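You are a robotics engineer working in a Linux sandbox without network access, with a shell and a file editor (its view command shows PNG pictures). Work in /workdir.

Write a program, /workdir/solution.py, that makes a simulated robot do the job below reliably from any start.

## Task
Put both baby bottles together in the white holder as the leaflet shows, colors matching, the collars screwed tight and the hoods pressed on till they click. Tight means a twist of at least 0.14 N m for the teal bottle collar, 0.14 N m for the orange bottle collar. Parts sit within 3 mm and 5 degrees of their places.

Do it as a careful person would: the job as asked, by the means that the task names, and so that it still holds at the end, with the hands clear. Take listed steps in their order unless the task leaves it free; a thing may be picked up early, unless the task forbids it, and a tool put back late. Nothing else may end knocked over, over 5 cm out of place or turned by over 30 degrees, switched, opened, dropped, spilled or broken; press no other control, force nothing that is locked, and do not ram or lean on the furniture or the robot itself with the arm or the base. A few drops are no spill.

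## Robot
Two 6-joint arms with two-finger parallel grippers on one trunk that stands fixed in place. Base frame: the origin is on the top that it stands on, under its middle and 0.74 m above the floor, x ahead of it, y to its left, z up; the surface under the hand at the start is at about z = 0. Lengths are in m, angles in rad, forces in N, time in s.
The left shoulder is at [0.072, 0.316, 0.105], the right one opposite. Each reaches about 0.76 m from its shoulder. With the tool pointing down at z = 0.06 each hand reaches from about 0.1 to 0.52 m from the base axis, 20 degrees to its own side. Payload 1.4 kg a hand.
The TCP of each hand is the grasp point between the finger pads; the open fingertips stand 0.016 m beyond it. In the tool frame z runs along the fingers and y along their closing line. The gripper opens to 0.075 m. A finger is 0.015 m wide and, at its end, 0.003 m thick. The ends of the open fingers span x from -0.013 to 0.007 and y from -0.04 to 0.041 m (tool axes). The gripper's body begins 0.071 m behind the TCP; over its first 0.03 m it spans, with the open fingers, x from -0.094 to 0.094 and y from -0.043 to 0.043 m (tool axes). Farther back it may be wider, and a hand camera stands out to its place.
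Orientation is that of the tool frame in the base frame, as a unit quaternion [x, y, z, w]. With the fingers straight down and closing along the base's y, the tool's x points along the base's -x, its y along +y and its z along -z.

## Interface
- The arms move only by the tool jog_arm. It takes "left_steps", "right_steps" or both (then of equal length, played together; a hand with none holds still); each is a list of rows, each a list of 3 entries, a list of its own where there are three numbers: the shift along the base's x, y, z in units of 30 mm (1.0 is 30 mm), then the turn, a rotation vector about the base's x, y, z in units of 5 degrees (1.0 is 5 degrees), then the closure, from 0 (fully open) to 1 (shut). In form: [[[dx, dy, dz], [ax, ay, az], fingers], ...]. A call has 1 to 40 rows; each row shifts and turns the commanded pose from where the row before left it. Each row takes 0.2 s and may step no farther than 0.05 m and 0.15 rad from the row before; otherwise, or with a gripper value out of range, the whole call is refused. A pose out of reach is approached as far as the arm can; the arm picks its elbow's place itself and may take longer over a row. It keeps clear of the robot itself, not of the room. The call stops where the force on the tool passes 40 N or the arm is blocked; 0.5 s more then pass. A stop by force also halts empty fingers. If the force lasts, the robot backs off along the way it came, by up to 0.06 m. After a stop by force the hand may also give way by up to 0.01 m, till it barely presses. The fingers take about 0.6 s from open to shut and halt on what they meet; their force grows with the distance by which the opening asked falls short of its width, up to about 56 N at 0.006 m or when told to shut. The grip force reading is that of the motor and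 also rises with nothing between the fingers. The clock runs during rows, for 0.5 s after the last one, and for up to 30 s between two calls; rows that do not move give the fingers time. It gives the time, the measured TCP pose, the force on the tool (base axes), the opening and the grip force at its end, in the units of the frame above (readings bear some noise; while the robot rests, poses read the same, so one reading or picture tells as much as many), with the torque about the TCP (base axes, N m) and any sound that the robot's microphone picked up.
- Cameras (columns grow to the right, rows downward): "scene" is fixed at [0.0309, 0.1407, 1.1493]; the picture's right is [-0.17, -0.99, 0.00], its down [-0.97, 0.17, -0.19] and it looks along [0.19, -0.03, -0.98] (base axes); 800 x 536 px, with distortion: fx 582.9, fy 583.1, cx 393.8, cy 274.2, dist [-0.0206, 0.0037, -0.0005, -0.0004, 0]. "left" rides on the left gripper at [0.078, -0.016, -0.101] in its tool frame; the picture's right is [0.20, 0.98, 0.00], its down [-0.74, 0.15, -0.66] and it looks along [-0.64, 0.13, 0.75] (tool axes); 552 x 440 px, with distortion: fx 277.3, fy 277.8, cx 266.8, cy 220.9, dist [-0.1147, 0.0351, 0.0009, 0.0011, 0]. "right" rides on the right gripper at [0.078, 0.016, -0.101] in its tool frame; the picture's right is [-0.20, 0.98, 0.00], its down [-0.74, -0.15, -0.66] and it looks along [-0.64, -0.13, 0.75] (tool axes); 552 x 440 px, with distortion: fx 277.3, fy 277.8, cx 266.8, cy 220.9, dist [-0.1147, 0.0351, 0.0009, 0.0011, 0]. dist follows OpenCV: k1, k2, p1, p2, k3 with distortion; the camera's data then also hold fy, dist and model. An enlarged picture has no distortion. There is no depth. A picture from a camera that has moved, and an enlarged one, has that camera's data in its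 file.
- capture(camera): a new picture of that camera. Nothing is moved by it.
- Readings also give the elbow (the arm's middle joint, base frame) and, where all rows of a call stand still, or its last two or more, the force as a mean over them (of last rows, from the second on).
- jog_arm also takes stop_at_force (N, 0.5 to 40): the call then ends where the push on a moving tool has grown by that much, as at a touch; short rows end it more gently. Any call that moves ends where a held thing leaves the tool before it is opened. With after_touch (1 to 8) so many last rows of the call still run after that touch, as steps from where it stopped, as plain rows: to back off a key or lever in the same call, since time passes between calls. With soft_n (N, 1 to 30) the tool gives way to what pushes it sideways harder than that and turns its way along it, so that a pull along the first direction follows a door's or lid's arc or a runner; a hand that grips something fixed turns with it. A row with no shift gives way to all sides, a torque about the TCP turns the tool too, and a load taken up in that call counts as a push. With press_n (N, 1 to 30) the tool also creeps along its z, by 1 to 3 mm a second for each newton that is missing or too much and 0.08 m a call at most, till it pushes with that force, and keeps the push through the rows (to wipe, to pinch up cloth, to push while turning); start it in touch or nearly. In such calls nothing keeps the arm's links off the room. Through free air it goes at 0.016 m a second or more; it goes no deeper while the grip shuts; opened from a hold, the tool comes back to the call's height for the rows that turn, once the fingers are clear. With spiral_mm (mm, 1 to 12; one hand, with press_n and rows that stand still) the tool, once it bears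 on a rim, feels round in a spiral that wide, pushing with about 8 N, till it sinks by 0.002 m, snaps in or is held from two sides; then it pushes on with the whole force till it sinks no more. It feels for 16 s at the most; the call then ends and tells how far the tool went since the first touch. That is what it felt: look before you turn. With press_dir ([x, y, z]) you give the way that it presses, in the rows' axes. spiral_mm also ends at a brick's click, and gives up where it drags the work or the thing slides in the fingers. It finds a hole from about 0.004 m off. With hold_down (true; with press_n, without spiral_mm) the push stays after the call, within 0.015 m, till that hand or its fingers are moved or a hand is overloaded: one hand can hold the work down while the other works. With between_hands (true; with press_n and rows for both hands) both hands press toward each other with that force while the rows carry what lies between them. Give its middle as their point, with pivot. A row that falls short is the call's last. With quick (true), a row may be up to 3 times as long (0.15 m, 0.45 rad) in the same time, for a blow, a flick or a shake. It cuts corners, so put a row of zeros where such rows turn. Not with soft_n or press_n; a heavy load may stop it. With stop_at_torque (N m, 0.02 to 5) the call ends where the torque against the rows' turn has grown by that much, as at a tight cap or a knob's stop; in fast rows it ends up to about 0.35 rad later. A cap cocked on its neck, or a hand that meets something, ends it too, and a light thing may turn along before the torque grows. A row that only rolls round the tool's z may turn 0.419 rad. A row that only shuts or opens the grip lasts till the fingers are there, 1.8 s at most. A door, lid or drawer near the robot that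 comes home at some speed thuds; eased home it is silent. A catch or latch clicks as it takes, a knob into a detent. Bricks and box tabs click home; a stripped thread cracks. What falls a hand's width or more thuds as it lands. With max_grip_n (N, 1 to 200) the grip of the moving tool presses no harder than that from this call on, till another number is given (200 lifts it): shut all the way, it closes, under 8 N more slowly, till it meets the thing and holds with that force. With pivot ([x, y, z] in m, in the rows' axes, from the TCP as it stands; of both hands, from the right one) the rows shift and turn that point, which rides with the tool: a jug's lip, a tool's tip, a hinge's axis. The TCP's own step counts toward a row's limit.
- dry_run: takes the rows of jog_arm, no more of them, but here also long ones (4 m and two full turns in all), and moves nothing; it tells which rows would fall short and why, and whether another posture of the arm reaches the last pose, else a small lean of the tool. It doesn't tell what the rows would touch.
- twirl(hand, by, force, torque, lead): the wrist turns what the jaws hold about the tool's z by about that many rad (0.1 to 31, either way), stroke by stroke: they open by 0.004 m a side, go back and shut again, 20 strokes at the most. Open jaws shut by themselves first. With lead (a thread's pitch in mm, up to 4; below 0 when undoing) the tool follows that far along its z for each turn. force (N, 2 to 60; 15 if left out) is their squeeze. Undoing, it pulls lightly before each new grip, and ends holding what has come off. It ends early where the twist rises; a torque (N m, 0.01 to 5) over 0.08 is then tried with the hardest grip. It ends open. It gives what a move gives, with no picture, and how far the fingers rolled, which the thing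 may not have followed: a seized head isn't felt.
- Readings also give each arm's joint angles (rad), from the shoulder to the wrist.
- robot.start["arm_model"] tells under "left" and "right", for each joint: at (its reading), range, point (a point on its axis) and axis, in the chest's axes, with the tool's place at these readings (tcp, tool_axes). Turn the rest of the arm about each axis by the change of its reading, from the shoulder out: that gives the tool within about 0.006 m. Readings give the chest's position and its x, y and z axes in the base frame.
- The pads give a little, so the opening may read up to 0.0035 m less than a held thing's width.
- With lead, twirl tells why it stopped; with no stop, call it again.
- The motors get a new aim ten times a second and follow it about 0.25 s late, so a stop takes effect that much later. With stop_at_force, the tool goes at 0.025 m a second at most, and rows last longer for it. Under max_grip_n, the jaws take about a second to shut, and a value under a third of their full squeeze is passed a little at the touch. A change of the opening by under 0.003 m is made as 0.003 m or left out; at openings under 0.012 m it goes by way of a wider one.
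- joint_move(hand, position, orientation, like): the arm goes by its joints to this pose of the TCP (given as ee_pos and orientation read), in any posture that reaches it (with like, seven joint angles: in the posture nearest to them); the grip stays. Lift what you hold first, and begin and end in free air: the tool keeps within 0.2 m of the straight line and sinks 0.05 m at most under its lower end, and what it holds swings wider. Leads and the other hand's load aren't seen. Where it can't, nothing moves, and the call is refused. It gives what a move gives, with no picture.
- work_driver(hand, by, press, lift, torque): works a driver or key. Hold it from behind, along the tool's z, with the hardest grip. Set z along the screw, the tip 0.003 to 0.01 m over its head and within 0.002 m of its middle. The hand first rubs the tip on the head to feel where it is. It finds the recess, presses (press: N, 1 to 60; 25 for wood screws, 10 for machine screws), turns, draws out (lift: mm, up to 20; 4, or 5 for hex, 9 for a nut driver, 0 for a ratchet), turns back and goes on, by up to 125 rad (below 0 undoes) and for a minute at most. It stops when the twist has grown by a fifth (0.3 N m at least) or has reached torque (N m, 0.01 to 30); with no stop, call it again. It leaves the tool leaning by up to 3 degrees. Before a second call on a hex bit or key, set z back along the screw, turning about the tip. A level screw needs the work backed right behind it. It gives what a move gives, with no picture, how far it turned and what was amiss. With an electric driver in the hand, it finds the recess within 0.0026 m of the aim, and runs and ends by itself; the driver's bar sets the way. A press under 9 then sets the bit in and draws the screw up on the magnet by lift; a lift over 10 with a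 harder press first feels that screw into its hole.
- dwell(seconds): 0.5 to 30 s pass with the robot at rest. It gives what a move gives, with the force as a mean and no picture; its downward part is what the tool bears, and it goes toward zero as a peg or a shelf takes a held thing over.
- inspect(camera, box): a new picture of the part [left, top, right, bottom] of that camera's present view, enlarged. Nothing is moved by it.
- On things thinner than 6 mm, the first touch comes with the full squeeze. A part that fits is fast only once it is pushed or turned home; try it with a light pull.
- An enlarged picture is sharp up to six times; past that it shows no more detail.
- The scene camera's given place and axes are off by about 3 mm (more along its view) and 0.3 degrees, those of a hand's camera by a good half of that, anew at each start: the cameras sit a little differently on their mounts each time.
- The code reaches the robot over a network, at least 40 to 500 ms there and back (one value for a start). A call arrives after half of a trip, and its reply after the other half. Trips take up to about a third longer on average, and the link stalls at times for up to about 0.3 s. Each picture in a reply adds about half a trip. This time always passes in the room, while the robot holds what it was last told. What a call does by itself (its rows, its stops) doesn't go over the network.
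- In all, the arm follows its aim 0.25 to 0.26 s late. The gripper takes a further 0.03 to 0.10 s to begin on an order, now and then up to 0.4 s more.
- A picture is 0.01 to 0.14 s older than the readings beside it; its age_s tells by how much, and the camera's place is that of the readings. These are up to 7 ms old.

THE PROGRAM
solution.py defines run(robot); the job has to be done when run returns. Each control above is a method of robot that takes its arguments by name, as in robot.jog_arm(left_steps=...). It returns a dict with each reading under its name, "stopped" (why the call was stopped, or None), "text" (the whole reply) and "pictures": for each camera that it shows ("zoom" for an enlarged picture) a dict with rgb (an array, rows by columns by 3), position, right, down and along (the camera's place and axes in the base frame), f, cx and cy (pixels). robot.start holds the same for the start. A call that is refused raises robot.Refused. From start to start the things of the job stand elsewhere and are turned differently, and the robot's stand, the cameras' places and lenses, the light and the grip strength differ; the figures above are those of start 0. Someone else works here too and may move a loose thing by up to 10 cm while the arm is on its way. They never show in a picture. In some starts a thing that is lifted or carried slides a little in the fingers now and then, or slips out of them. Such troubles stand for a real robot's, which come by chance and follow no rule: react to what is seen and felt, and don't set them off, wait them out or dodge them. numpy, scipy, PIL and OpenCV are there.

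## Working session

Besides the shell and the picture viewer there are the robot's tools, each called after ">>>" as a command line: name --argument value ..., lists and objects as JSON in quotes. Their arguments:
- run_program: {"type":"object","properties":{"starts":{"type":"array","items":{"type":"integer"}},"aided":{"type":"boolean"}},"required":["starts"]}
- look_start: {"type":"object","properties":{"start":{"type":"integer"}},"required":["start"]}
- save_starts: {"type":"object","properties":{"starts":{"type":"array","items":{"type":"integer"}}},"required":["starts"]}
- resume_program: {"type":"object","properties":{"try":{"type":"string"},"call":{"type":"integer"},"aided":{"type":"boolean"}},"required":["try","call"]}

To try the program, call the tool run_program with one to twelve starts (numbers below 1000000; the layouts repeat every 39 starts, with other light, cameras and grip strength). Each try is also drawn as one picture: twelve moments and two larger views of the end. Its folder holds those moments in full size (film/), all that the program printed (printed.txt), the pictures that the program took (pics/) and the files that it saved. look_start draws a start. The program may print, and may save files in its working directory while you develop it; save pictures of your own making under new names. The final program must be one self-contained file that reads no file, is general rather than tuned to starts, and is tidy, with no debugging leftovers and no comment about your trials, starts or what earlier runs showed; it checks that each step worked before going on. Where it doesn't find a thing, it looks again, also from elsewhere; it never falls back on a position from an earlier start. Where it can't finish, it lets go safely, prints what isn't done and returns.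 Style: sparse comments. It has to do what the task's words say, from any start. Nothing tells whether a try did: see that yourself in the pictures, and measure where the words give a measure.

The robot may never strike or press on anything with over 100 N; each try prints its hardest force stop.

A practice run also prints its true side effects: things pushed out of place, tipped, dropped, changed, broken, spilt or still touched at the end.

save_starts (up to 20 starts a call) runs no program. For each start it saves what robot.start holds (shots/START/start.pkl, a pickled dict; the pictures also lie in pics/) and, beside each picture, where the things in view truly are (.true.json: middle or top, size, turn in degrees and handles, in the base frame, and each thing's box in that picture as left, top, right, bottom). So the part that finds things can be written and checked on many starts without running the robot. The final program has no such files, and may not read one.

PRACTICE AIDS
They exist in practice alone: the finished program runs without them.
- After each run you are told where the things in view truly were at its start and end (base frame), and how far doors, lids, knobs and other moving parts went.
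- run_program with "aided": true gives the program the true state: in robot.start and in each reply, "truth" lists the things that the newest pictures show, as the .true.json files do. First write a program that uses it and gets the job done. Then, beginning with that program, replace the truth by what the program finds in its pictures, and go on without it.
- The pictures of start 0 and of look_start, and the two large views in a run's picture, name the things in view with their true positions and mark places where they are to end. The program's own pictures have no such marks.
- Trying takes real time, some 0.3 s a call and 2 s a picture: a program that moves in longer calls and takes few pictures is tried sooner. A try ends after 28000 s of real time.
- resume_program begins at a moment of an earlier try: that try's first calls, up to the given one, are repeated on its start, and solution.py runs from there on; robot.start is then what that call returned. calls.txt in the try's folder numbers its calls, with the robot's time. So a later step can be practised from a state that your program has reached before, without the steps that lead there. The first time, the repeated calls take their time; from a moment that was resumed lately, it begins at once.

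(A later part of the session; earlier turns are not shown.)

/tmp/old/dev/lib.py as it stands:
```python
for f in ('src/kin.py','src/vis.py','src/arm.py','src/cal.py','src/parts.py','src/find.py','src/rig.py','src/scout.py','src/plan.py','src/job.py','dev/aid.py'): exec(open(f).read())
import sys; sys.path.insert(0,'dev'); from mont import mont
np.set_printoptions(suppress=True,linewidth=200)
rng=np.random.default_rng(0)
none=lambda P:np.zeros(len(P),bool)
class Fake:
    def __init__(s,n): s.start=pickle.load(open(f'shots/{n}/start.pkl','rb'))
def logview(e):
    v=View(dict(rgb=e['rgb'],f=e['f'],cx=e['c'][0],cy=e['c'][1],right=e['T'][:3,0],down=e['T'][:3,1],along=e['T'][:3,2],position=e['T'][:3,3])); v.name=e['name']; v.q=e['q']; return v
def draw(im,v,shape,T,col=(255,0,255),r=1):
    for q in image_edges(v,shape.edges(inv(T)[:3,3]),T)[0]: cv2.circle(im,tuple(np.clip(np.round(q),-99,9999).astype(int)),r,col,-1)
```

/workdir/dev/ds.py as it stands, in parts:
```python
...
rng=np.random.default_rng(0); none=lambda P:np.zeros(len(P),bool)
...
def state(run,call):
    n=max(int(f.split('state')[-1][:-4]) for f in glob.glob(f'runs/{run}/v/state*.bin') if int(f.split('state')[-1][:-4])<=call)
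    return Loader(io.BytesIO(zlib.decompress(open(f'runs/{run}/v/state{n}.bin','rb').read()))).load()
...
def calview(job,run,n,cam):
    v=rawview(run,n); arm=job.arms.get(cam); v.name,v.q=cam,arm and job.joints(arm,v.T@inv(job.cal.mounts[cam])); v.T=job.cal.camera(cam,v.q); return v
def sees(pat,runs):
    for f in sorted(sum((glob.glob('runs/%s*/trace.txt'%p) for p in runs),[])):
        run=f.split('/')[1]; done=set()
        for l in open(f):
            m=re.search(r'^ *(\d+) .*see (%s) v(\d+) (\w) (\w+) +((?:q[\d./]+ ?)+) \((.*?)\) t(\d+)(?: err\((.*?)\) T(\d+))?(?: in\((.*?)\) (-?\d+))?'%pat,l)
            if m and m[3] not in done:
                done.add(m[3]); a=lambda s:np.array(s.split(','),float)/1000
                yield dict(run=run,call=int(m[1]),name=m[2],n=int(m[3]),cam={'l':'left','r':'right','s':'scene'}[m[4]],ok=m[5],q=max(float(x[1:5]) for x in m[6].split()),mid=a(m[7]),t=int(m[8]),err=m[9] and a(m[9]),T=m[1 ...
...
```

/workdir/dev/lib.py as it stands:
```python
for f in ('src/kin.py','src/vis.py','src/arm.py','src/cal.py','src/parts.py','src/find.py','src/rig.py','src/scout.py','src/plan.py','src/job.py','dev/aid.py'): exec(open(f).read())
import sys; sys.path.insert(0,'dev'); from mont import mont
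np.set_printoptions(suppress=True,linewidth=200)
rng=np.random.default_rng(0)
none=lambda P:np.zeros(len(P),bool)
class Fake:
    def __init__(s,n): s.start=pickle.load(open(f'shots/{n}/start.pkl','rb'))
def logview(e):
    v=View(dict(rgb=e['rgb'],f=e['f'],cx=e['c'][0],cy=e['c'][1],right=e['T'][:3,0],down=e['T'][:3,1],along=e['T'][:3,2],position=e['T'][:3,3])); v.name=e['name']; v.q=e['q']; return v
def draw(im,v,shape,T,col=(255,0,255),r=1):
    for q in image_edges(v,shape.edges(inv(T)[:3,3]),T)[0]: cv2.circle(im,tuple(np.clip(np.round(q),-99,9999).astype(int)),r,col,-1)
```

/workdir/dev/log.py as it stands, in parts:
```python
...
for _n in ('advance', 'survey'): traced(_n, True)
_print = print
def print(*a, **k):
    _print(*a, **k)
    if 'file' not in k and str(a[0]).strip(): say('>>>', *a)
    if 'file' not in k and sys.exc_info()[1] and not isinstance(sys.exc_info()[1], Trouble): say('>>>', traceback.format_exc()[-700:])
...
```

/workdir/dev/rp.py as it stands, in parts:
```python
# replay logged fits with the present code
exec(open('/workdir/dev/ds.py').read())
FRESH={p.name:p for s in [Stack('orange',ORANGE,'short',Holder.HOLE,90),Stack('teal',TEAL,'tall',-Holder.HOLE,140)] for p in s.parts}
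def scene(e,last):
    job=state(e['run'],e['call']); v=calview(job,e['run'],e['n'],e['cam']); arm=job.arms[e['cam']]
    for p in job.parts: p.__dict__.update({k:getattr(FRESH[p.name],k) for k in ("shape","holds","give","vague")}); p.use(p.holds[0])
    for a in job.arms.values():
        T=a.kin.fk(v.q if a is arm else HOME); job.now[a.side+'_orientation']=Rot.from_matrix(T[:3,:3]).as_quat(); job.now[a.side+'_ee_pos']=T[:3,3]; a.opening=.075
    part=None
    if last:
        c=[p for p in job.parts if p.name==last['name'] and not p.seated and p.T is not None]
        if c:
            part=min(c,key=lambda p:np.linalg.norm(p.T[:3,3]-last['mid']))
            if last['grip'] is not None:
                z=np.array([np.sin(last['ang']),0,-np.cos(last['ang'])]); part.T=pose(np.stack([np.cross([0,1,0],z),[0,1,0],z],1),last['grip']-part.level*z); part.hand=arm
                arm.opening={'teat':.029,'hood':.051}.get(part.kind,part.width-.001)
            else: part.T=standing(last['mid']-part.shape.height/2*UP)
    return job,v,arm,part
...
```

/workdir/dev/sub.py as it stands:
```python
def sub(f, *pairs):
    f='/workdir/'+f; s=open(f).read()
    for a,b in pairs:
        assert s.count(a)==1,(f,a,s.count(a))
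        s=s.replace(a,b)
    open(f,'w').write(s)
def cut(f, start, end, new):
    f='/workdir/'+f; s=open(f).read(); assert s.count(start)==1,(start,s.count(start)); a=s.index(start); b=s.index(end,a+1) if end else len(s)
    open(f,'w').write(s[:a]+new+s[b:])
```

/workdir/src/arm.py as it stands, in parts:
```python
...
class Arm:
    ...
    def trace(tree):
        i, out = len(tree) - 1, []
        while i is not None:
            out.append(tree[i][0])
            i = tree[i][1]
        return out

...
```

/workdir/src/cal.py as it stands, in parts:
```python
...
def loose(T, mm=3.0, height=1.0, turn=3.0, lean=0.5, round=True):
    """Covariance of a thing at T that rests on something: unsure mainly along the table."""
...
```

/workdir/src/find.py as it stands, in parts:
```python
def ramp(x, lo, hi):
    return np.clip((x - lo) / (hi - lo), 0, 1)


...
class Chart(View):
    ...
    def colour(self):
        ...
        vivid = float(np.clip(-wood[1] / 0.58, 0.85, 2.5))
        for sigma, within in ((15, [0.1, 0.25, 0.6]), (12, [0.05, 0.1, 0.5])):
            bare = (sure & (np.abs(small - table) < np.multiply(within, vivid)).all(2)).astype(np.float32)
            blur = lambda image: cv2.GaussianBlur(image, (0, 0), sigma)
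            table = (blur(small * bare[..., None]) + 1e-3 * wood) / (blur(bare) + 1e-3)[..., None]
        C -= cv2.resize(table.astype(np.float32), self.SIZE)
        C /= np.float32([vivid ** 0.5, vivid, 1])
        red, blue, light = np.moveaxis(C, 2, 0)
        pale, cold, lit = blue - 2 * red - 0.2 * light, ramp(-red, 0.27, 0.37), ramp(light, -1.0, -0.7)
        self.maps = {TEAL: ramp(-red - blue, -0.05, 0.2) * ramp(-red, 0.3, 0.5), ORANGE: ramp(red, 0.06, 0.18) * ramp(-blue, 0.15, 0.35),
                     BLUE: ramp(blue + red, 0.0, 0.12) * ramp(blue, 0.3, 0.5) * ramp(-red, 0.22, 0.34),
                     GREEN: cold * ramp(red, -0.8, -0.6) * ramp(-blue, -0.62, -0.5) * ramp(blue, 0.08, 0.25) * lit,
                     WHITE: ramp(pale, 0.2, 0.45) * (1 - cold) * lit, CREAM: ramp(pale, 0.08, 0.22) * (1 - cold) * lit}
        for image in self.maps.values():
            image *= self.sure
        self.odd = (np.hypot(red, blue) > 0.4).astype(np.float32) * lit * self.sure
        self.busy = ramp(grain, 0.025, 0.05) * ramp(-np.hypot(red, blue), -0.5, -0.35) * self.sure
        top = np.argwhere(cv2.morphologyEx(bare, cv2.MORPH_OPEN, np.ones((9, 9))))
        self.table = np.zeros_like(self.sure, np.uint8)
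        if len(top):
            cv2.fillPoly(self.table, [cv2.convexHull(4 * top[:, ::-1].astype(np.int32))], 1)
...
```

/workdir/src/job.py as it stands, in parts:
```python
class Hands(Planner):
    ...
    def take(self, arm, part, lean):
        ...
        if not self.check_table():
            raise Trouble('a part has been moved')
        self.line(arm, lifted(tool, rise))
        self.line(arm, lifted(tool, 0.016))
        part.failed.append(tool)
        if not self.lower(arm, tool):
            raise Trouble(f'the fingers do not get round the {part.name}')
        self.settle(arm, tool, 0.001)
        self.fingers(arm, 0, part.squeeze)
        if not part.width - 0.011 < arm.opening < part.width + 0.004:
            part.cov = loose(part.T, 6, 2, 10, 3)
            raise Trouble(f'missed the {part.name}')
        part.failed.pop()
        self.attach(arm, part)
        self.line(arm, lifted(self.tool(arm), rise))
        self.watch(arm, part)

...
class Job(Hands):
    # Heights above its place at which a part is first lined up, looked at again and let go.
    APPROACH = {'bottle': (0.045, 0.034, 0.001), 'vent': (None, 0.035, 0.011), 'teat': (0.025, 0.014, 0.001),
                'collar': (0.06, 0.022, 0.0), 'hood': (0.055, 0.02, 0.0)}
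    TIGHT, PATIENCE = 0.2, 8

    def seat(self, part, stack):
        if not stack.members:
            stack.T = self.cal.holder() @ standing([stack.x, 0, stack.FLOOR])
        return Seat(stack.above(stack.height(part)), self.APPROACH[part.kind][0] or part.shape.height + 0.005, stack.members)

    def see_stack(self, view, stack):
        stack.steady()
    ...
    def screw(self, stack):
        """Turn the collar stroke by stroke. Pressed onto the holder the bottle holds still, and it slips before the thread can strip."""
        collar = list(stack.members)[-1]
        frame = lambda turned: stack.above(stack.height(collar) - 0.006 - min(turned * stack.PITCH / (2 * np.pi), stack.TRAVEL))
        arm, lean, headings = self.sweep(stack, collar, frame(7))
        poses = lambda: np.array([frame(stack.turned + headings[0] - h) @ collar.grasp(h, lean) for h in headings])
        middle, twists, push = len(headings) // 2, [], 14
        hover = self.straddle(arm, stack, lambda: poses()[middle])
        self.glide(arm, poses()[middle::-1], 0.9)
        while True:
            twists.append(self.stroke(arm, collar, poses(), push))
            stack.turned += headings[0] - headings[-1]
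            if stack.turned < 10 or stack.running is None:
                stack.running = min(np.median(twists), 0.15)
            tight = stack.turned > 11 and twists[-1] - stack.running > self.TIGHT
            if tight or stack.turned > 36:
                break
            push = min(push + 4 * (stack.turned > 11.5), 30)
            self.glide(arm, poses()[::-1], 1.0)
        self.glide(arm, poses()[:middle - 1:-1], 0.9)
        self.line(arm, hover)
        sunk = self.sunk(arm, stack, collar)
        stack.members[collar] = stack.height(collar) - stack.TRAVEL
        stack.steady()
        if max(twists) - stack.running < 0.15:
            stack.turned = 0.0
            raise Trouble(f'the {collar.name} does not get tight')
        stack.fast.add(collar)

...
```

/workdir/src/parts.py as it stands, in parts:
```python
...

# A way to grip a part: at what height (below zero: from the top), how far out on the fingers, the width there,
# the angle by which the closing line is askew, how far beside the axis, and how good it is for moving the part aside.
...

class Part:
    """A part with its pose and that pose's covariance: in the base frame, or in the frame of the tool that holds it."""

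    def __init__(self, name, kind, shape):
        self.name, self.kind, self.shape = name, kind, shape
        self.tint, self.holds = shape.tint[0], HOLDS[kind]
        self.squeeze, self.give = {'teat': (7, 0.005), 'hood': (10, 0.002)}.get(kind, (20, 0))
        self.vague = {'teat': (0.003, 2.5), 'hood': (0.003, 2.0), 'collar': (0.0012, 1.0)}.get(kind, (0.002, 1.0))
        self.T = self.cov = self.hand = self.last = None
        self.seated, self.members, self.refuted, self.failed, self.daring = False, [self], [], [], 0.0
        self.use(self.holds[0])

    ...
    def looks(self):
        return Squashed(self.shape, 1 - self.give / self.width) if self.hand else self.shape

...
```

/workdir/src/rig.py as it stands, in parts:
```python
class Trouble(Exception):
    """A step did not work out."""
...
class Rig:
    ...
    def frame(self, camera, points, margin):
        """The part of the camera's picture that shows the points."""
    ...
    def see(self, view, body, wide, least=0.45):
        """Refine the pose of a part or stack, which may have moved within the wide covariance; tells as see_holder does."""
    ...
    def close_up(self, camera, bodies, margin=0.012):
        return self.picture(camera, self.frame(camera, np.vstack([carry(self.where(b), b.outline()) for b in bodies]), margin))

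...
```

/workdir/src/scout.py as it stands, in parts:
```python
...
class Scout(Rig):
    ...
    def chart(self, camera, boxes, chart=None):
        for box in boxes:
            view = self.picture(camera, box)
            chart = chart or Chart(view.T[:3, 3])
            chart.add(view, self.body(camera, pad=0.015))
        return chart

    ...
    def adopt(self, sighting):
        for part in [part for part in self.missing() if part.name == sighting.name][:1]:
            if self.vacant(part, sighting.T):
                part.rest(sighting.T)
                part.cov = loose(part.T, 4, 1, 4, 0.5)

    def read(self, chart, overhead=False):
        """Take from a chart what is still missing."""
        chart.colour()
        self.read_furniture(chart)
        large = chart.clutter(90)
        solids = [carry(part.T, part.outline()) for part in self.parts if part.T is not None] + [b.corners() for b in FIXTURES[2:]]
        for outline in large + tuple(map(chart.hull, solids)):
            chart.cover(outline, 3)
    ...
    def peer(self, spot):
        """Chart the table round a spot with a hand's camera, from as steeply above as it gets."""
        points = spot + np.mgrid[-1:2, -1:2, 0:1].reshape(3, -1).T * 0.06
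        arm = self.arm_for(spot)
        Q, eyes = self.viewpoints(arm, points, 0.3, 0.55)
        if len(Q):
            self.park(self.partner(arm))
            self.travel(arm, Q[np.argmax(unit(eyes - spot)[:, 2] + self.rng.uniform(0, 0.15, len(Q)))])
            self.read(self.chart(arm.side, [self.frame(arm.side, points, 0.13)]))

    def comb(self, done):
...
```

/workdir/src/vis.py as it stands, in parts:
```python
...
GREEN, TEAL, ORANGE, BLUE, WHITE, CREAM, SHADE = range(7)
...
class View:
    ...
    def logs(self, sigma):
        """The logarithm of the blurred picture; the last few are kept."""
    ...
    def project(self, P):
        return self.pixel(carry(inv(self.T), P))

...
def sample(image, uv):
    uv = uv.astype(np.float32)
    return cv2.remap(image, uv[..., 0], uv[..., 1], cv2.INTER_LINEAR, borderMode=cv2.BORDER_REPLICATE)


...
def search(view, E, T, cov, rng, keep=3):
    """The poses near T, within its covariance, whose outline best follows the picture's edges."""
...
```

View /tmp/m.png

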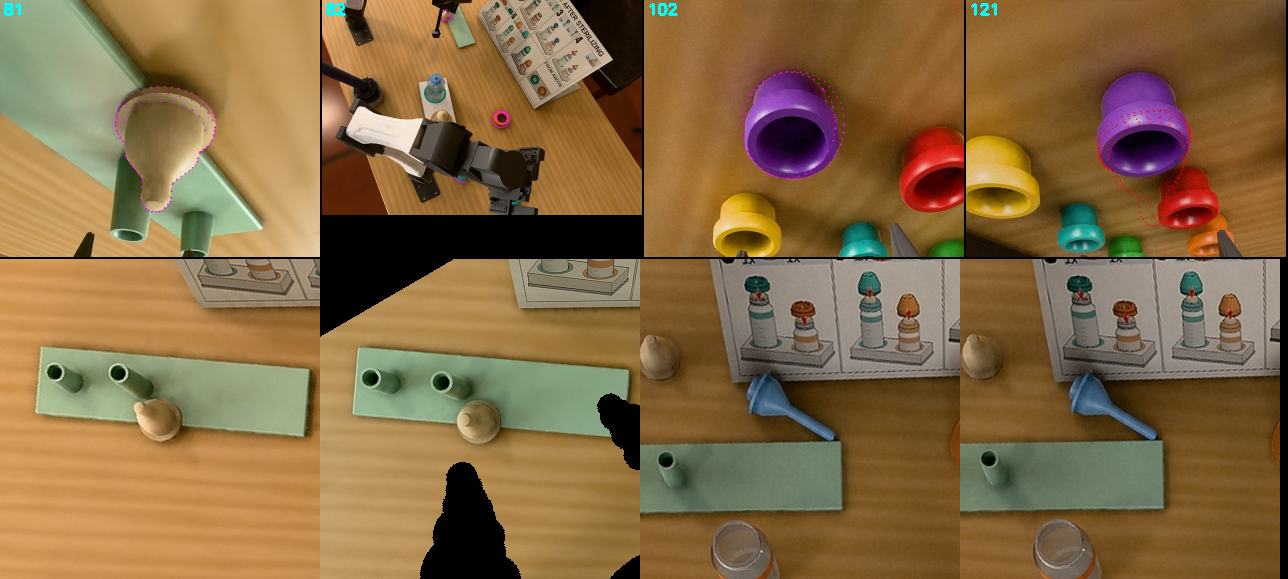

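```bash
cd /workdir && export OMP_NUM_THREADS=1; python - <<'EOF'
import re,glob,collections,numpy as np
D=collections.defaultdict(list); S=collections.defaultdict(list)
for f in glob.glob('runs/02[6-9]*/trace.txt')+glob.glob('runs/03*/trace.txt'):
    intake=False;hold=None
    for l in open(f):
        m=re.search(r'-> .* w([\d.]+)$',l)
        if m: hold=m[1]
        m=re.search(r' take . (.*) -?[\d.]+$',l)
        if m: intake=True; name=m[1]
        m=re.search(r'shut ([\d.]+)',l)
        if m: S[name.split()[-1],hold].append(float(m[1]))
        if ' lower ' in l or '>>>' in l: intake=False
        m=re.search(r'see (.*?) v(\d+) (\w) (\w+) +((?:q[\d./]+ ?)+).*err\((.*)\)',l)
        if m and intake:
            q=max(float(x[1:5]) for x in m[5].split()); e=np.linalg.norm([float(x) for x in m[6].split(',')])
            D[m[1].split()[-1],e<16].append(q)
for k in sorted(D): print(k,len(D[k]),np.round(np.sort(D[k])[:8] if k[1] else np.sort(D[k])[::-1][:8],2))
for k in sorted(S): print(k,len(S[k]),np.percentile(S[k],[0,10,50,90,100]).round(1))
EOF
cat dev/td8.py | head -50; cat dev/ds.py | head -40
```

```text
('bottle', np.False_) 3 [0.62 0.6  0.15]
('bottle', np.True_) 46 [0.54 0.54 0.56 0.59 0.59 0.59 0.59 0.61]
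('collar', np.False_) 5 [0.63 0.36 0.34 0.32 0.3 ]
('collar', np.True_) 42 [0.45 0.48 0.53 0.61 0.65 0.66 0.67 0.68]
('hood', np.True_) 31 [0.34 0.38 0.64 0.68 0.68 0.73 0.74 0.74]
('teat', np.False_) 7 [0.58 0.37 0.2  0.18 0.11 0.1  0.1 ]
('teat', np.True_) 51 [0.4  0.57 0.6  0.69 0.7  0.71 0.71 0.71]
('vent', np.True_) 91 [0.7  0.87 0.88 0.89 0.9  0.9  0.9  0.9 ]
('bottle', '0.056') 44 [51.6 52.1 54.  55.  55.2]
('collar', '0.013') 1 [9.6 9.6 9.6 9.6 9.6]
('collar', '0.056') 39 [53.4 53.7 54.6 55.1 55.2]
('hood', '0.056') 26 [50.5 51.5 52.8 53.3 53.4]
('teat', '0.0125') 1 [12.4 12.4 12.4 12.4 12.4]
('teat', '0.0165') 2 [15.5 15.6 16.  16.3 16.4]
('teat', '0.033') 38 [24.3 25.  27.3 31.4 35.5]
('vent', '0.04') 2 [38.6 38.7 38.9 39.1 39.2]
('vent', '0.042') 82 [38.3 38.6 39.1 39.4 40.1]
exec(open('dev/td.py').read().split("if __name__")[0])
NAMES={'tall bottle':'tall baby bottle','short bottle':'short baby bottle','tall vent':'long vent tube','short vent':'short vent tube','teat':'wide teat'}
tname=lambda p:NAMES.get(p.name) or p.name.replace(' ',' bottle ')
def report(job,c,th):
    s=' '.join('%s%.2f'%(k[0],v) for k,v in job.shares.items())+' pegs%d cl%d'%(len(job.pegs),len(job.others))
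    def err(name,T,h):
        mid=carry(T,[0,0,h/2]); o=min([o for o in th if o['name']==name],key=lambda o:np.linalg.norm(o['centre']-mid))
        return 1000*np.linalg.norm(o['centre']-mid),abs(min(o['tilt'],180-o['tilt'])-np.degrees(np.arccos(abs(T[2,2]).clip(0,1)))) if T[2,2]>-.9 else 180
    for p in job.parts:
        nm=p.name[0]+p.kind[:2]
        if p.T is None:
            vis=min(c.known[tuple(np.clip(c.project(carry(truthT(o),p.outline())).astype(int),0,[1899,999]).T[::-1])].mean() for o in th if o['name']==tname(p))
            g=[err(tname(p),x.T,p.shape.height) for x in job.guesses if x.name==p.name]
            s+=' %s:%s'%(nm,'MISS' if vis>.85 else 'hid')+''.join('?(%.0f,%.0f)'%e for e in g)
        else:
            d,a=err(tname(p),p.T,p.shape.height)
            if d>18 or a>15: s+=' %s!BAD(%.0f,%.0f)'%(nm,d,a)
    return s
if __name__=='__main__':
  for n in map(int,sys.argv[1:]):
    t0=time.time(); job,c=chart(n); job.calibrated=True; job.read(c,True); print(n,report(job,c,truth_of(n)),'%.0fs'%(time.time()-t0),flush=True)
    for b in job.others:
        P=carry(b.T,np.array([[x,y,0] for x,y in((-1,-1),(-1,1),(1,1),(1,-1))])*b.half); cv2.polylines(c.rgb,[c.project(P*[1,1,0]).astype(np.int32)],True,(255,0,255),2)
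    for p in job.parts:
        if p.T is not None: draw(c.rgb,c,p.shape,inv(c.T)@p.T,(0,255,255))
    cv2.imwrite('/tmp/d%d.png'%n,cv2.resize(c.rgb[150:,50:1850],None,fx=.5,fy=.5,interpolation=cv2.INTER_AREA)[...,::-1])
# offline access to the views of a logged run
import re,glob,json,zlib,io,pickle,os
for f in ('kin','vis','arm','cal','parts','find','rig','scout','plan','job'): exec(open(f'/workdir/src/{f}.py').read())
import sys; sys.path.insert(0,'/workdir/dev'); from mont import mont
np.set_printoptions(suppress=True,linewidth=200)
rng=np.random.default_rng(0); none=lambda P:np.zeros(len(P),bool)
class Loader(pickle.Unpickler):
    def persistent_load(self,i): return None if i in('robot','none') else globals()[i]
def state(run,call):
    n=max(int(f.split('state')[-1][:-4]) for f in glob.glob(f'runs/{run}/v/state*.bin') if int(f.split('state')[-1][:-4])<=call)
    return Loader(io.BytesIO(zlib.decompress(open(f'runs/{run}/v/state{n}.bin','rb').read()))).load()
def rawview(run,n):
    fs=sorted((f for f in glob.glob(f'runs/{run}/pics/*.png') if '/000_' not in f),key=lambda f:int(f.split('/')[-1].split('_')[0]))
    f=fs[n-1]; d=json.load(open(f[:-3]+'json')); d['rgb']=cv2.imread(f)[...,::-1].copy(); return View(d)
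def calview(job,run,n,cam):
    v=rawview(run,n); arm=job.arms.get(cam); v.name,v.q=cam,arm and job.joints(arm,v.T@inv(job.cal.mounts[cam])); v.T=job.cal.camera(cam,v.q); return v
def sees(pat,runs):
    for f in sorted(sum((glob.glob('runs/%s*/trace.txt'%p) for p in runs),[])):
        run=f.split('/')[1]; done=set()
        for l in open(f):
            m=re.search(r'^ *(\d+) .*see (%s) v(\d+) (\w) (\w+) +((?:q[\d./]+ ?)+) \((.*?)\) t(\d+)(?: err\((.*?)\) T(\d+))?(?: in\((.*?)\) (-?\d+))?'%pat,l)
            if m and m[3] not in done:
                done.add(m[3]); a=lambda s:np.array(s.split(','),float)/1000
                yield dict(run=run,call=int(m[1]),name=m[2],n=int(m[3]),cam={'l':'left','r':'right','s':'scene'}[m[4]],ok=m[5],q=max(float(x[1:5]) for x in m[6].split()),mid=a(m[7]),t=int(m[8]),err=m[9] and a(m[9]),T=m[10] and int(m[10]),grip=m[11] and a(m[11]),ang=m[12] and np.radians(float(m[12])),line=l)
def setup(e,fresh=True):
    job=state(e['run'],e['call']); v=calview(job,e['run'],e['n'],e['cam'])
    part=next(p for s in [Stack('orange',ORANGE,'short',Holder.HOLE,90),Stack('teal',TEAL,'tall',-Holder.HOLE,140)] for p in s.parts if p.name==e['name'])
    arm=job.arms[e['cam']]
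    if e['grip'] is not None:
        z=np.array([np.sin(e['ang']),0,-np.cos(e['ang'])]); T=arm.true(v.q)@pose(np.stack([np.cross([0,1,0],z),[0,1,0],z],1),e['grip']-part.level*z)
        C,r=arm.balls(v.q,part.width-0.001); C,r=C[:-len(STALK)]-v.T[:3,3],r[:-len(STALK)]
        def hid(P):
            d=P-v.T[:3,3]; t=np.clip(d@C.T/np.sum(d*d,1)[:,None],0,1); return (np.linalg.norm(t[...,None]*d[:,None]-C,axis=-1)<r).any(1)
    else: T=standing(e['mid']-part.shape.height/2*UP); hid=none
    return job,v,part,inv(v.T)@T,hid
def draw(im,v,E,T,col=(255,0,255),k=1):
    for q in image_edges(v,E,T)[0]: cv2.circle(im,tuple(np.clip(np.round((q+.5)*k-.5),-99,9999).astype(int)),1,col,-1)
def crop(v,part,T,size=520,E=None,pad=12):
    uv=v.pixel(carry(T,part.outline())); lo,hi=uv.min(0)-pad,uv.max(0)+pad; k=size/(hi-lo).max()
    im=cv2.warpAffine(v.rgb,np.array([[k,0,-k*lo[0]],[0,k,-k*lo[1]]]),tuple(((hi-lo)*k).astype(int)),flags=cv2.INTER_CUBIC)
```

```bash
cd /workdir && export OMP_NUM_THREADS=1; cat > /tmp/c.py <<'EOF'
exec(open('/workdir/dev/ds.py').read())
import collections
D=collections.defaultdict(list)
for e in sees(r'teat|\w+ (?:collar|hood|vent)',['028','029','030']):
    if e['grip'] is not None or e['cam']=='scene' or e['ok']!='True' or e['mid'][2]>0.04: continue
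    try: job=state(e['run'],e['call']); v=calview(job,e['run'],e['n'],e['cam'])
    except Exception as x: continue
    if 'vent' in e['name'] and e['t']>0: P=e['mid']+rng.normal(0,.001,(50,3))
    else: P=e['mid']+rng.normal(0,.007,(200,3))
    c=np.median(sample(v.logs(1),v.project(P)[None])[0],0); t=np.median(v.logs(1)[::9,::9].reshape(-1,3),0)
    k=e['name'].replace('short ','').replace('tall ','')
    D[k].append([c[0]-c[1],c[2]-c[1],c[0]-c[1]-t[0]+t[1],c[2]-c[1]-t[2]+t[1]])
    if e['err'] is not None and np.linalg.norm(e['err'])>.02: print(e['run'],e['n'],k,np.round(D[k].pop(),2))
for k in sorted(D): print(k,len(D[k]),np.round(np.percentile(D[k],[0,50,100],axis=0).T,2).tolist())
EOF
python /tmp/c.py; sed -n 1,30p dev/td.py; ls shots | wc -l
```

```text
030_start79 102 teat [1.06 1.29 0.72 1.9 ]
orange collar 9 [[0.61, 0.66, 0.74], [-1.85, -1.53, -1.15], [0.23, 0.3, 0.46], [-1.04, -0.8, -0.46]]
orange hood 8 [[0.54, 0.64, 0.77], [-1.34, -1.14, -0.89], [0.17, 0.31, 0.41], [-0.88, -0.43, -0.26]]
teal collar 7 [[-1.58, -1.51, -0.36], [-0.26, -0.13, -0.03], [-1.88, -1.72, -0.59], [0.18, 0.48, 0.74]]
teal hood 9 [[-1.64, -1.17, -0.97], [-0.22, -0.07, 0.03], [-1.97, -1.4, -1.15], [0.25, 0.44, 0.73]]
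teat 28 [[0.0, 0.19, 0.32], [-0.6, -0.35, -0.08], [-0.25, -0.15, 0.1], [-0.04, 0.4, 0.5]]
vent 34 [[-0.39, -0.24, -0.13], [0.08, 0.16, 0.27], [-0.73, -0.53, -0.35], [0.35, 0.72, 1.12]]
exec(open('dev/lib.py').read())
import json,os
def armballs(job,grow=0.02):
    out=[]
    for a in job.arms.values():
        C,r=a.balls(job.joints(a)); out.append(np.c_[C,r+grow])
    return np.vstack(out)
def truth_of(n):
    th=json.load(open(f'shots/{n%39}/pics/000_scene.true.json'))['things']
    if n%39==31: th.append({'name':'wide teat','centre':[0.406,0.39,0.012],'size':[.042,.042,.038],'yaw':-22,'tilt':115})
    return th
def chart(n):
    if n<39:
        job=Job(Fake(n)); v=job.lens['scene']; c=Chart(v.T[:3,3]); c.add(v,armballs(job))
    else:
        L=pickle.load(open(f'tiles/{n}.pkl','rb')); job=Job(Fake(n%39)); c=Chart(L[0]['T'][:3,3])
        for e in L: c.add(logview(e),e['balls']+[0,0,0,.02])
    c.colour(); return job,c
if __name__=='__main__':
    ims=[]
    for n in map(int,sys.argv[1:]):
        job,c=chart(n); m=c.maps
        im=sum(m[t][...,None]*np.array(col) for t,col in((TEAL,(0,160,160)),(ORANGE,(255,110,0)),(BLUE,(0,0,255)),(GREEN,(0,200,0)),(WHITE,(110,110,110)),(CREAM,(130,0,60))))
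        ims.append(cv2.resize(np.hstack([c.rgb[100:,50:1850],np.clip(im,0,255).astype(np.uint8)[100:,50:1850]]),None,fx=.5,fy=.5,interpolation=cv2.INTER_AREA))
    cv2.imwrite('/tmp/m.png',np.vstack(ims)[...,::-1])
39
```

```bash
cd /workdir && export OMP_NUM_THREADS=1; cat > /tmp/e.py <<'EOF'
exec(open('dev/sub.py').read())
cut('src/parts.py','# A way to grip a part','class Part:','''# A way to grip a part: at what height (below zero: from the top), how far out on the fingers, the width there, how good
# it is for moving the part aside, the force, how much the part gives, the closing line's skew and its shift from the axis.
Hold = namedtuple('Hold', 'level tip width merit squeeze give skew aside', defaults=(0.55, 20, 0.0, 0.0, 0.0))
HOLDS = {'bottle': [Hold(-0.033, 0.002, 0.056, 0.75), Hold(0.025, 0.002, 0.056)],
         'vent': [Hold(-0.0095, 0.004, 0.042, 0.75), Hold(-0.05, 0.009, 0.01), Hold(0.022, 0.012, 0.01)]
         + [Hold(-0.02, 0.005, 0.04, 0.45, skew=skew, aside=0.01 * skew) for skew in (0.55, -0.55, 0.8, -0.8)],
         'teat': [Hold(0.015, 0.008, 0.033, 0.75, 7, 0.005), Hold(0.034, 0.01, 0.013, 0.55, 11, 0.001)],
         'collar': [Hold(0.012, 0.008, 0.056, 0.75)] + [Hold(0.016, 0.01, 0.012, aside=aside) for aside in (0.02, -0.02)],
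         'hood': [Hold(0.014, 0.008, 0.056, 0.75, 10, 0.002)]}


''')
sub('src/parts.py',("        self.squeeze, self.give = {'teat': (7, 0.005), 'hood': (10, 0.002)}.get(kind, (20, 0))\n",""),("1 - self.give / self.width","1 - self.hold.give / self.width"))
sub('src/job.py',("part.squeeze)","part.hold.squeeze)"),
("if not part.width - 0.011 < arm.opening < part.width + 0.004:","if not -0.006 - 1.3 * part.hold.give < arm.opening - part.width < 0.005:"),
("""        if max(twists) - stack.running < 0.15:
            stack.turned = 0.0
            raise Trouble(f'the {collar.name} does not get tight')
""","""        if max(twists) - stack.running < 0.15 or sunk is not None and sunk < 0.002:
            stack.turned = 0.0
            raise Trouble(f'the {collar.name} does not screw down tight')
"""),("TIGHT, PATIENCE = 0.2, 8","TIGHT, PATIENCE = 0.2, 20"))
sub('src/find.py',("""        pale, cold, lit = blue - 2 * red - 0.2 * light, ramp(-red, 0.27, 0.37), ramp(light, -1.0, -0.7)
""","""        pale, cold, lit = blue - 2 * red - 0.2 * light, ramp(-red, 0.27, 0.37), ramp(light, -1.0, -0.7)
        mild = (1 - cold) * ramp(-red, -0.3, -0.15) * lit
"""),("WHITE: ramp(pale, 0.2, 0.45) * (1 - cold) * lit, CREAM: ramp(pale, 0.08, 0.22) * (1 - cold) * lit}","WHITE: ramp(pale, 0.2, 0.45) * mild, CREAM: ramp(pale, 0.08, 0.22) * mild}"))
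sub('src/scout.py',("""                part.cov = loose(part.T, 4, 1, 4, 0.5)
""","""                part.cov = loose(part.T, 4, 1, 4, 0.5)
                return part

    def verify(self, arm, guess):
        \"\"\"Adopt a doubtful sighting if an enlarged picture bears it out.\"\"\"
        if part := self.adopt(guess):
            if not self.see(self.close_up(arm.side, [part], 0.025), part, loose(part.T, 7, 4, 8, 7), 0.66):
                part.T = None
"""),
("""            self.read(self.chart(arm.side, [self.frame(arm.side, points, 0.13)]))
""","""            known = len(self.guesses)
            self.read(self.chart(arm.side, [self.frame(arm.side, points, 0.13)]))
            for guess in sorted(self.guesses[known:], key=lambda s: -s.worth)[:2]:
                self.verify(arm, guess)
"""))
sub('dev/rp.py',('("shape","holds","give","vague")','("shape","holds","vague")'))
sub('dev/log.py',("_print = print\n","Job.PATIENCE = 9\n_print = print\n"))
EOF
python /tmp/e.py; grep -n "skew\|\.give\|\.tip" src/*.py | cut -c1-140; ls tiles | tr '\n' ' '; (python dev/td8.py $(seq 0 2 38) > /tmp/a8.txt 2>&1 & python dev/td8.py $(seq 1 2 38) >/tmp/b8.txt 2>&1; wait); sort -n /tmp/a8.txt /tmp/b8.txt | grep -E 'BAD|MISS|rror' | cut -c1-200
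```

```text
src/job.py:37:        if not -0.006 - 1.3 * part.hold.give < arm.opening - part.width < 0.005:
src/parts.py:36:# it is for moving the part aside, the force, how much the part gives, the closing line's skew and its shift from the axis.
src/parts.py:37:Hold = namedtuple('Hold', 'level tip width merit squeeze give skew aside', defaults=(0.55, 20, 0.0, 0.0, 0.0))
src/parts.py:40:         + [Hold(-0.02, 0.005, 0.04, 0.45, skew=skew, aside=0.01 * skew) for skew in (0.55, -0.55, 0.8, -0.8)],
src/parts.py:61:        return Squashed(self.shape, 1 - self.hold.give / self.width) if self.hand else self.shape
src/parts.py:69:        R = rot([self.hold.skew, 0, 0]) @ tool_axes(0.0, tilt)
src/parts.py:70:        return placed(0, 0, heading) @ pose(R, [0, self.hold.aside, self.level] - self.hold.tip * R[:, 2])
src/plan.py:44:        if part.hold.aside and not part.hold.skew and not -0.2 < lean < 0.6:
42.pkl 50.pkl 53.pkl 55.pkl 58.pkl 64.pkl 70.pkl 74.pkl 1 l0.90 h0.92 s0.84 pegs1 cl6 sbo:MISS?(4,0) tte:MISS?(7,0) tco:hid tho:hid 15s
3 l0.86 h0.95 s0.81 pegs1 cl8 sbo:hid oco:hid tve:hid tte!BAD(256,0) 16s
4 l0.86 h0.78 s0.85 pegs1 cl12 sbo:MISS?(2,0) oho:hid tbo:hid?(1162,90)?(1203,90) tco:hid?(520,90)?(521,90) 17s
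5 l0.88 pegs0 cl11 sve!BAD(304,0) tbo:hid?(1034,90)?(395,90) tve:hid?(947,0) 18s
7 l0.95 s0.68 pegs2 cl8 sbo:hid?(249,90) tbo:MISS?(4,0) 18s
8 l0.71 h0.97 s0.90 pegs1 cl5 sbo:MISS?(1,0) tve:hid tco:hid 14s
11 l0.99 h0.88 s0.84 pegs1 cl10 oho:hid?(3,0) tbo:hid?(62,90)?(42,0)?(1110,0) tco:hid?(395,180)?(395,90)?(358,90) tho:MISS?(571,180)?(6,0) 18s
12 l0.94 h0.84 pegs0 cl6 sbo:MISS?(470,90)?(9,0) sve:MISS?(1269,0)?(1252,1)?(920,1) tte:hid?(492,65)?(907,65) 19s
13 l0.80 h0.83 s0.90 pegs1 cl11 oco:hid oho:hid tbo:hid tco:hid?(427,90)?(422,90)?(193,90) tho!BAD(189,180) 20s
14 l0.84 s0.72 pegs1 cl7 sve:MISS?(8,4) oco:hid?(391,90) oho:hid?(121,0) tbo:hid?(276,90)?(322,90)?(3,0) tte:MISS?(4,0)?(161,0) 19s
15 l0.88 h0.89 s0.92 pegs1 cl10 sbo:MISS sve:hid oho:hid tte!BAD(139,0) tho:hid 15s
17 l0.98 h0.87 pegs0 cl4 sbo:MISS?(5,0) tve:hid tte:hid 17s
18 l0.90 h0.82 s0.87 pegs1 cl11 sbo:MISS?(762,0) sve:hid?(910,1)?(1118,1) oco:hid?(340,90) oho:hid tve:hid?(3,0) tte!BAD(94,0) tho:hid 19s
19 l0.85 h0.85 s0.83 pegs1 cl5 tve:hid?(756,0) tte:MISS?(12,13) 15s
21 l0.92 h0.94 s0.87 pegs1 cl8 sbo:MISS?(5,0) oco:hid?(412,90) oho:hid 18s
22 l0.91 s0.80 pegs2 cl15 sbo!BAD(401,90) tve:hid tte!BAD(199,0) 19s
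24 l0.80 h0.93 s0.80 pegs1 cl6 sbo:hid oco:hid?(240,0) tbo:MISS?(1118,90)?(1,0) tte:MISS?(1,0) tho:hid?(299,67) 17s
25 l0.88 h0.87 s0.77 pegs1 cl12 sbo:MISS?(1024,90)?(925,90)?(193,90)?(13,0) tbo:MISS?(1188,90)?(1014,90)?(6,0) tho:MISS?(9,0) 19s
26 l0.93 h0.56 s0.86 pegs1 cl7 sbo:MISS?(5,0) sve:hid?(908,1)?(616,1)?(986,1) oco:MISS?(175,0) oho!BAD(170,0) tbo:hid?(951,90) 18s
27 l0.89 h0.95 pegs0 cl8 sve!BAD(239,1) oho:hid?(11,0) tve:hid?(913,3) 19s
28 l0.93 h0.98 s0.89 pegs1 cl7 sbo:MISS tte!BAD(276,0) oco:hid?(288,0) oho:MISS tbo:hid tte:hid 16s
29 l0.85 h0.85 s0.85 pegs2 cl10 sbo:MISS?(6,0) oho:hid tbo:hid tte:hid?(569,65)?(633,65) 18s
31 l0.83 h0.95 s0.89 pegs1 cl13 sbo:MISS tte!BAD(371,65) tte:hid tco:hid?(344,90)?(352,90) 19s
32 l0.97 h0.84 s0.76 pegs1 cl10 sbo:MISS?(11,0) tte:hid?(996,0)?(603,65) oco:MISS?(176,0) oho!BAD(168,0) tbo:hid?(1226,90)?(1224,90)?(322,90) tte:hid?(996,0)?(603,65) tco:hid?(346,90)?(355,90) tho:MIS
33 l0.85 h0.98 s0.82 pegs2 cl10 sbo!BAD(112,0) sve:hid?(994,1) oco!BAD(298,0) oho:MISS tbo:MISS?(922,90) tte:hid?(301,0) tco:hid?(435,90)?(406,90) tho:hid 17s
36 l0.73 h0.82 s0.89 pegs1 cl12 oho:hid tve:hid tte:MISS tho:hid 20s
38 l0.88 h0.82 s0.87 pegs1 cl10 sbo:MISS?(30,90) sve:hid tbo:hid?(1186,90) 17s
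```

```bash
cd /workdir && ./simall; ./mk dev/log.py
```

```text
39
```

```bash
cd /workdir && export OMP_NUM_THREADS=1; (python dev/td8.py 42 50 53 55 > /tmp/a8.txt 2>&1 & python dev/td8.py 58 64 70 74 >/tmp/b8.txt 2>&1; wait); sort -n /tmp/a8.txt /tmp/b8.txt | cut -c1-200
```

```text
42 l0.92 h0.99 s0.94 pegs1 cl8 sve:hid 20s
50 l0.87 h0.99 s0.89 pegs1 cl12 tbo:hid?(1095,0)?(1094,0)?(4,0) 20s
53 l0.88 h0.92 s0.67 pegs1 cl11 sbo:MISS?(745,0)?(11,0)?(428,90)?(755,90)?(942,0) sve:MISS?(1353,4)?(1188,4) tte:MISS?(872,0)?(871,65)?(746,65)?(6,0) tho:MISS?(2,0) 19s
55 l0.89 h0.99 s0.95 pegs1 cl7 19s
58 l0.89 h0.99 s0.90 pegs1 cl13 20s
64 l0.97 h0.99 s0.87 pegs1 cl10 sbo:MISS?(936,0)?(18,0) tho:MISS?(12,0) 20s
70 l0.65 h0.99 s0.94 pegs1 cl5 tte!BAD(161,65) tte:MISS?(3,0) 19s
74 l0.66 h0.64 s0.74 pegs1 cl33 oco!BAD(20,0) oho:hid?(914,180) tbo:hid?(1055,90) tve:hid 20s
```

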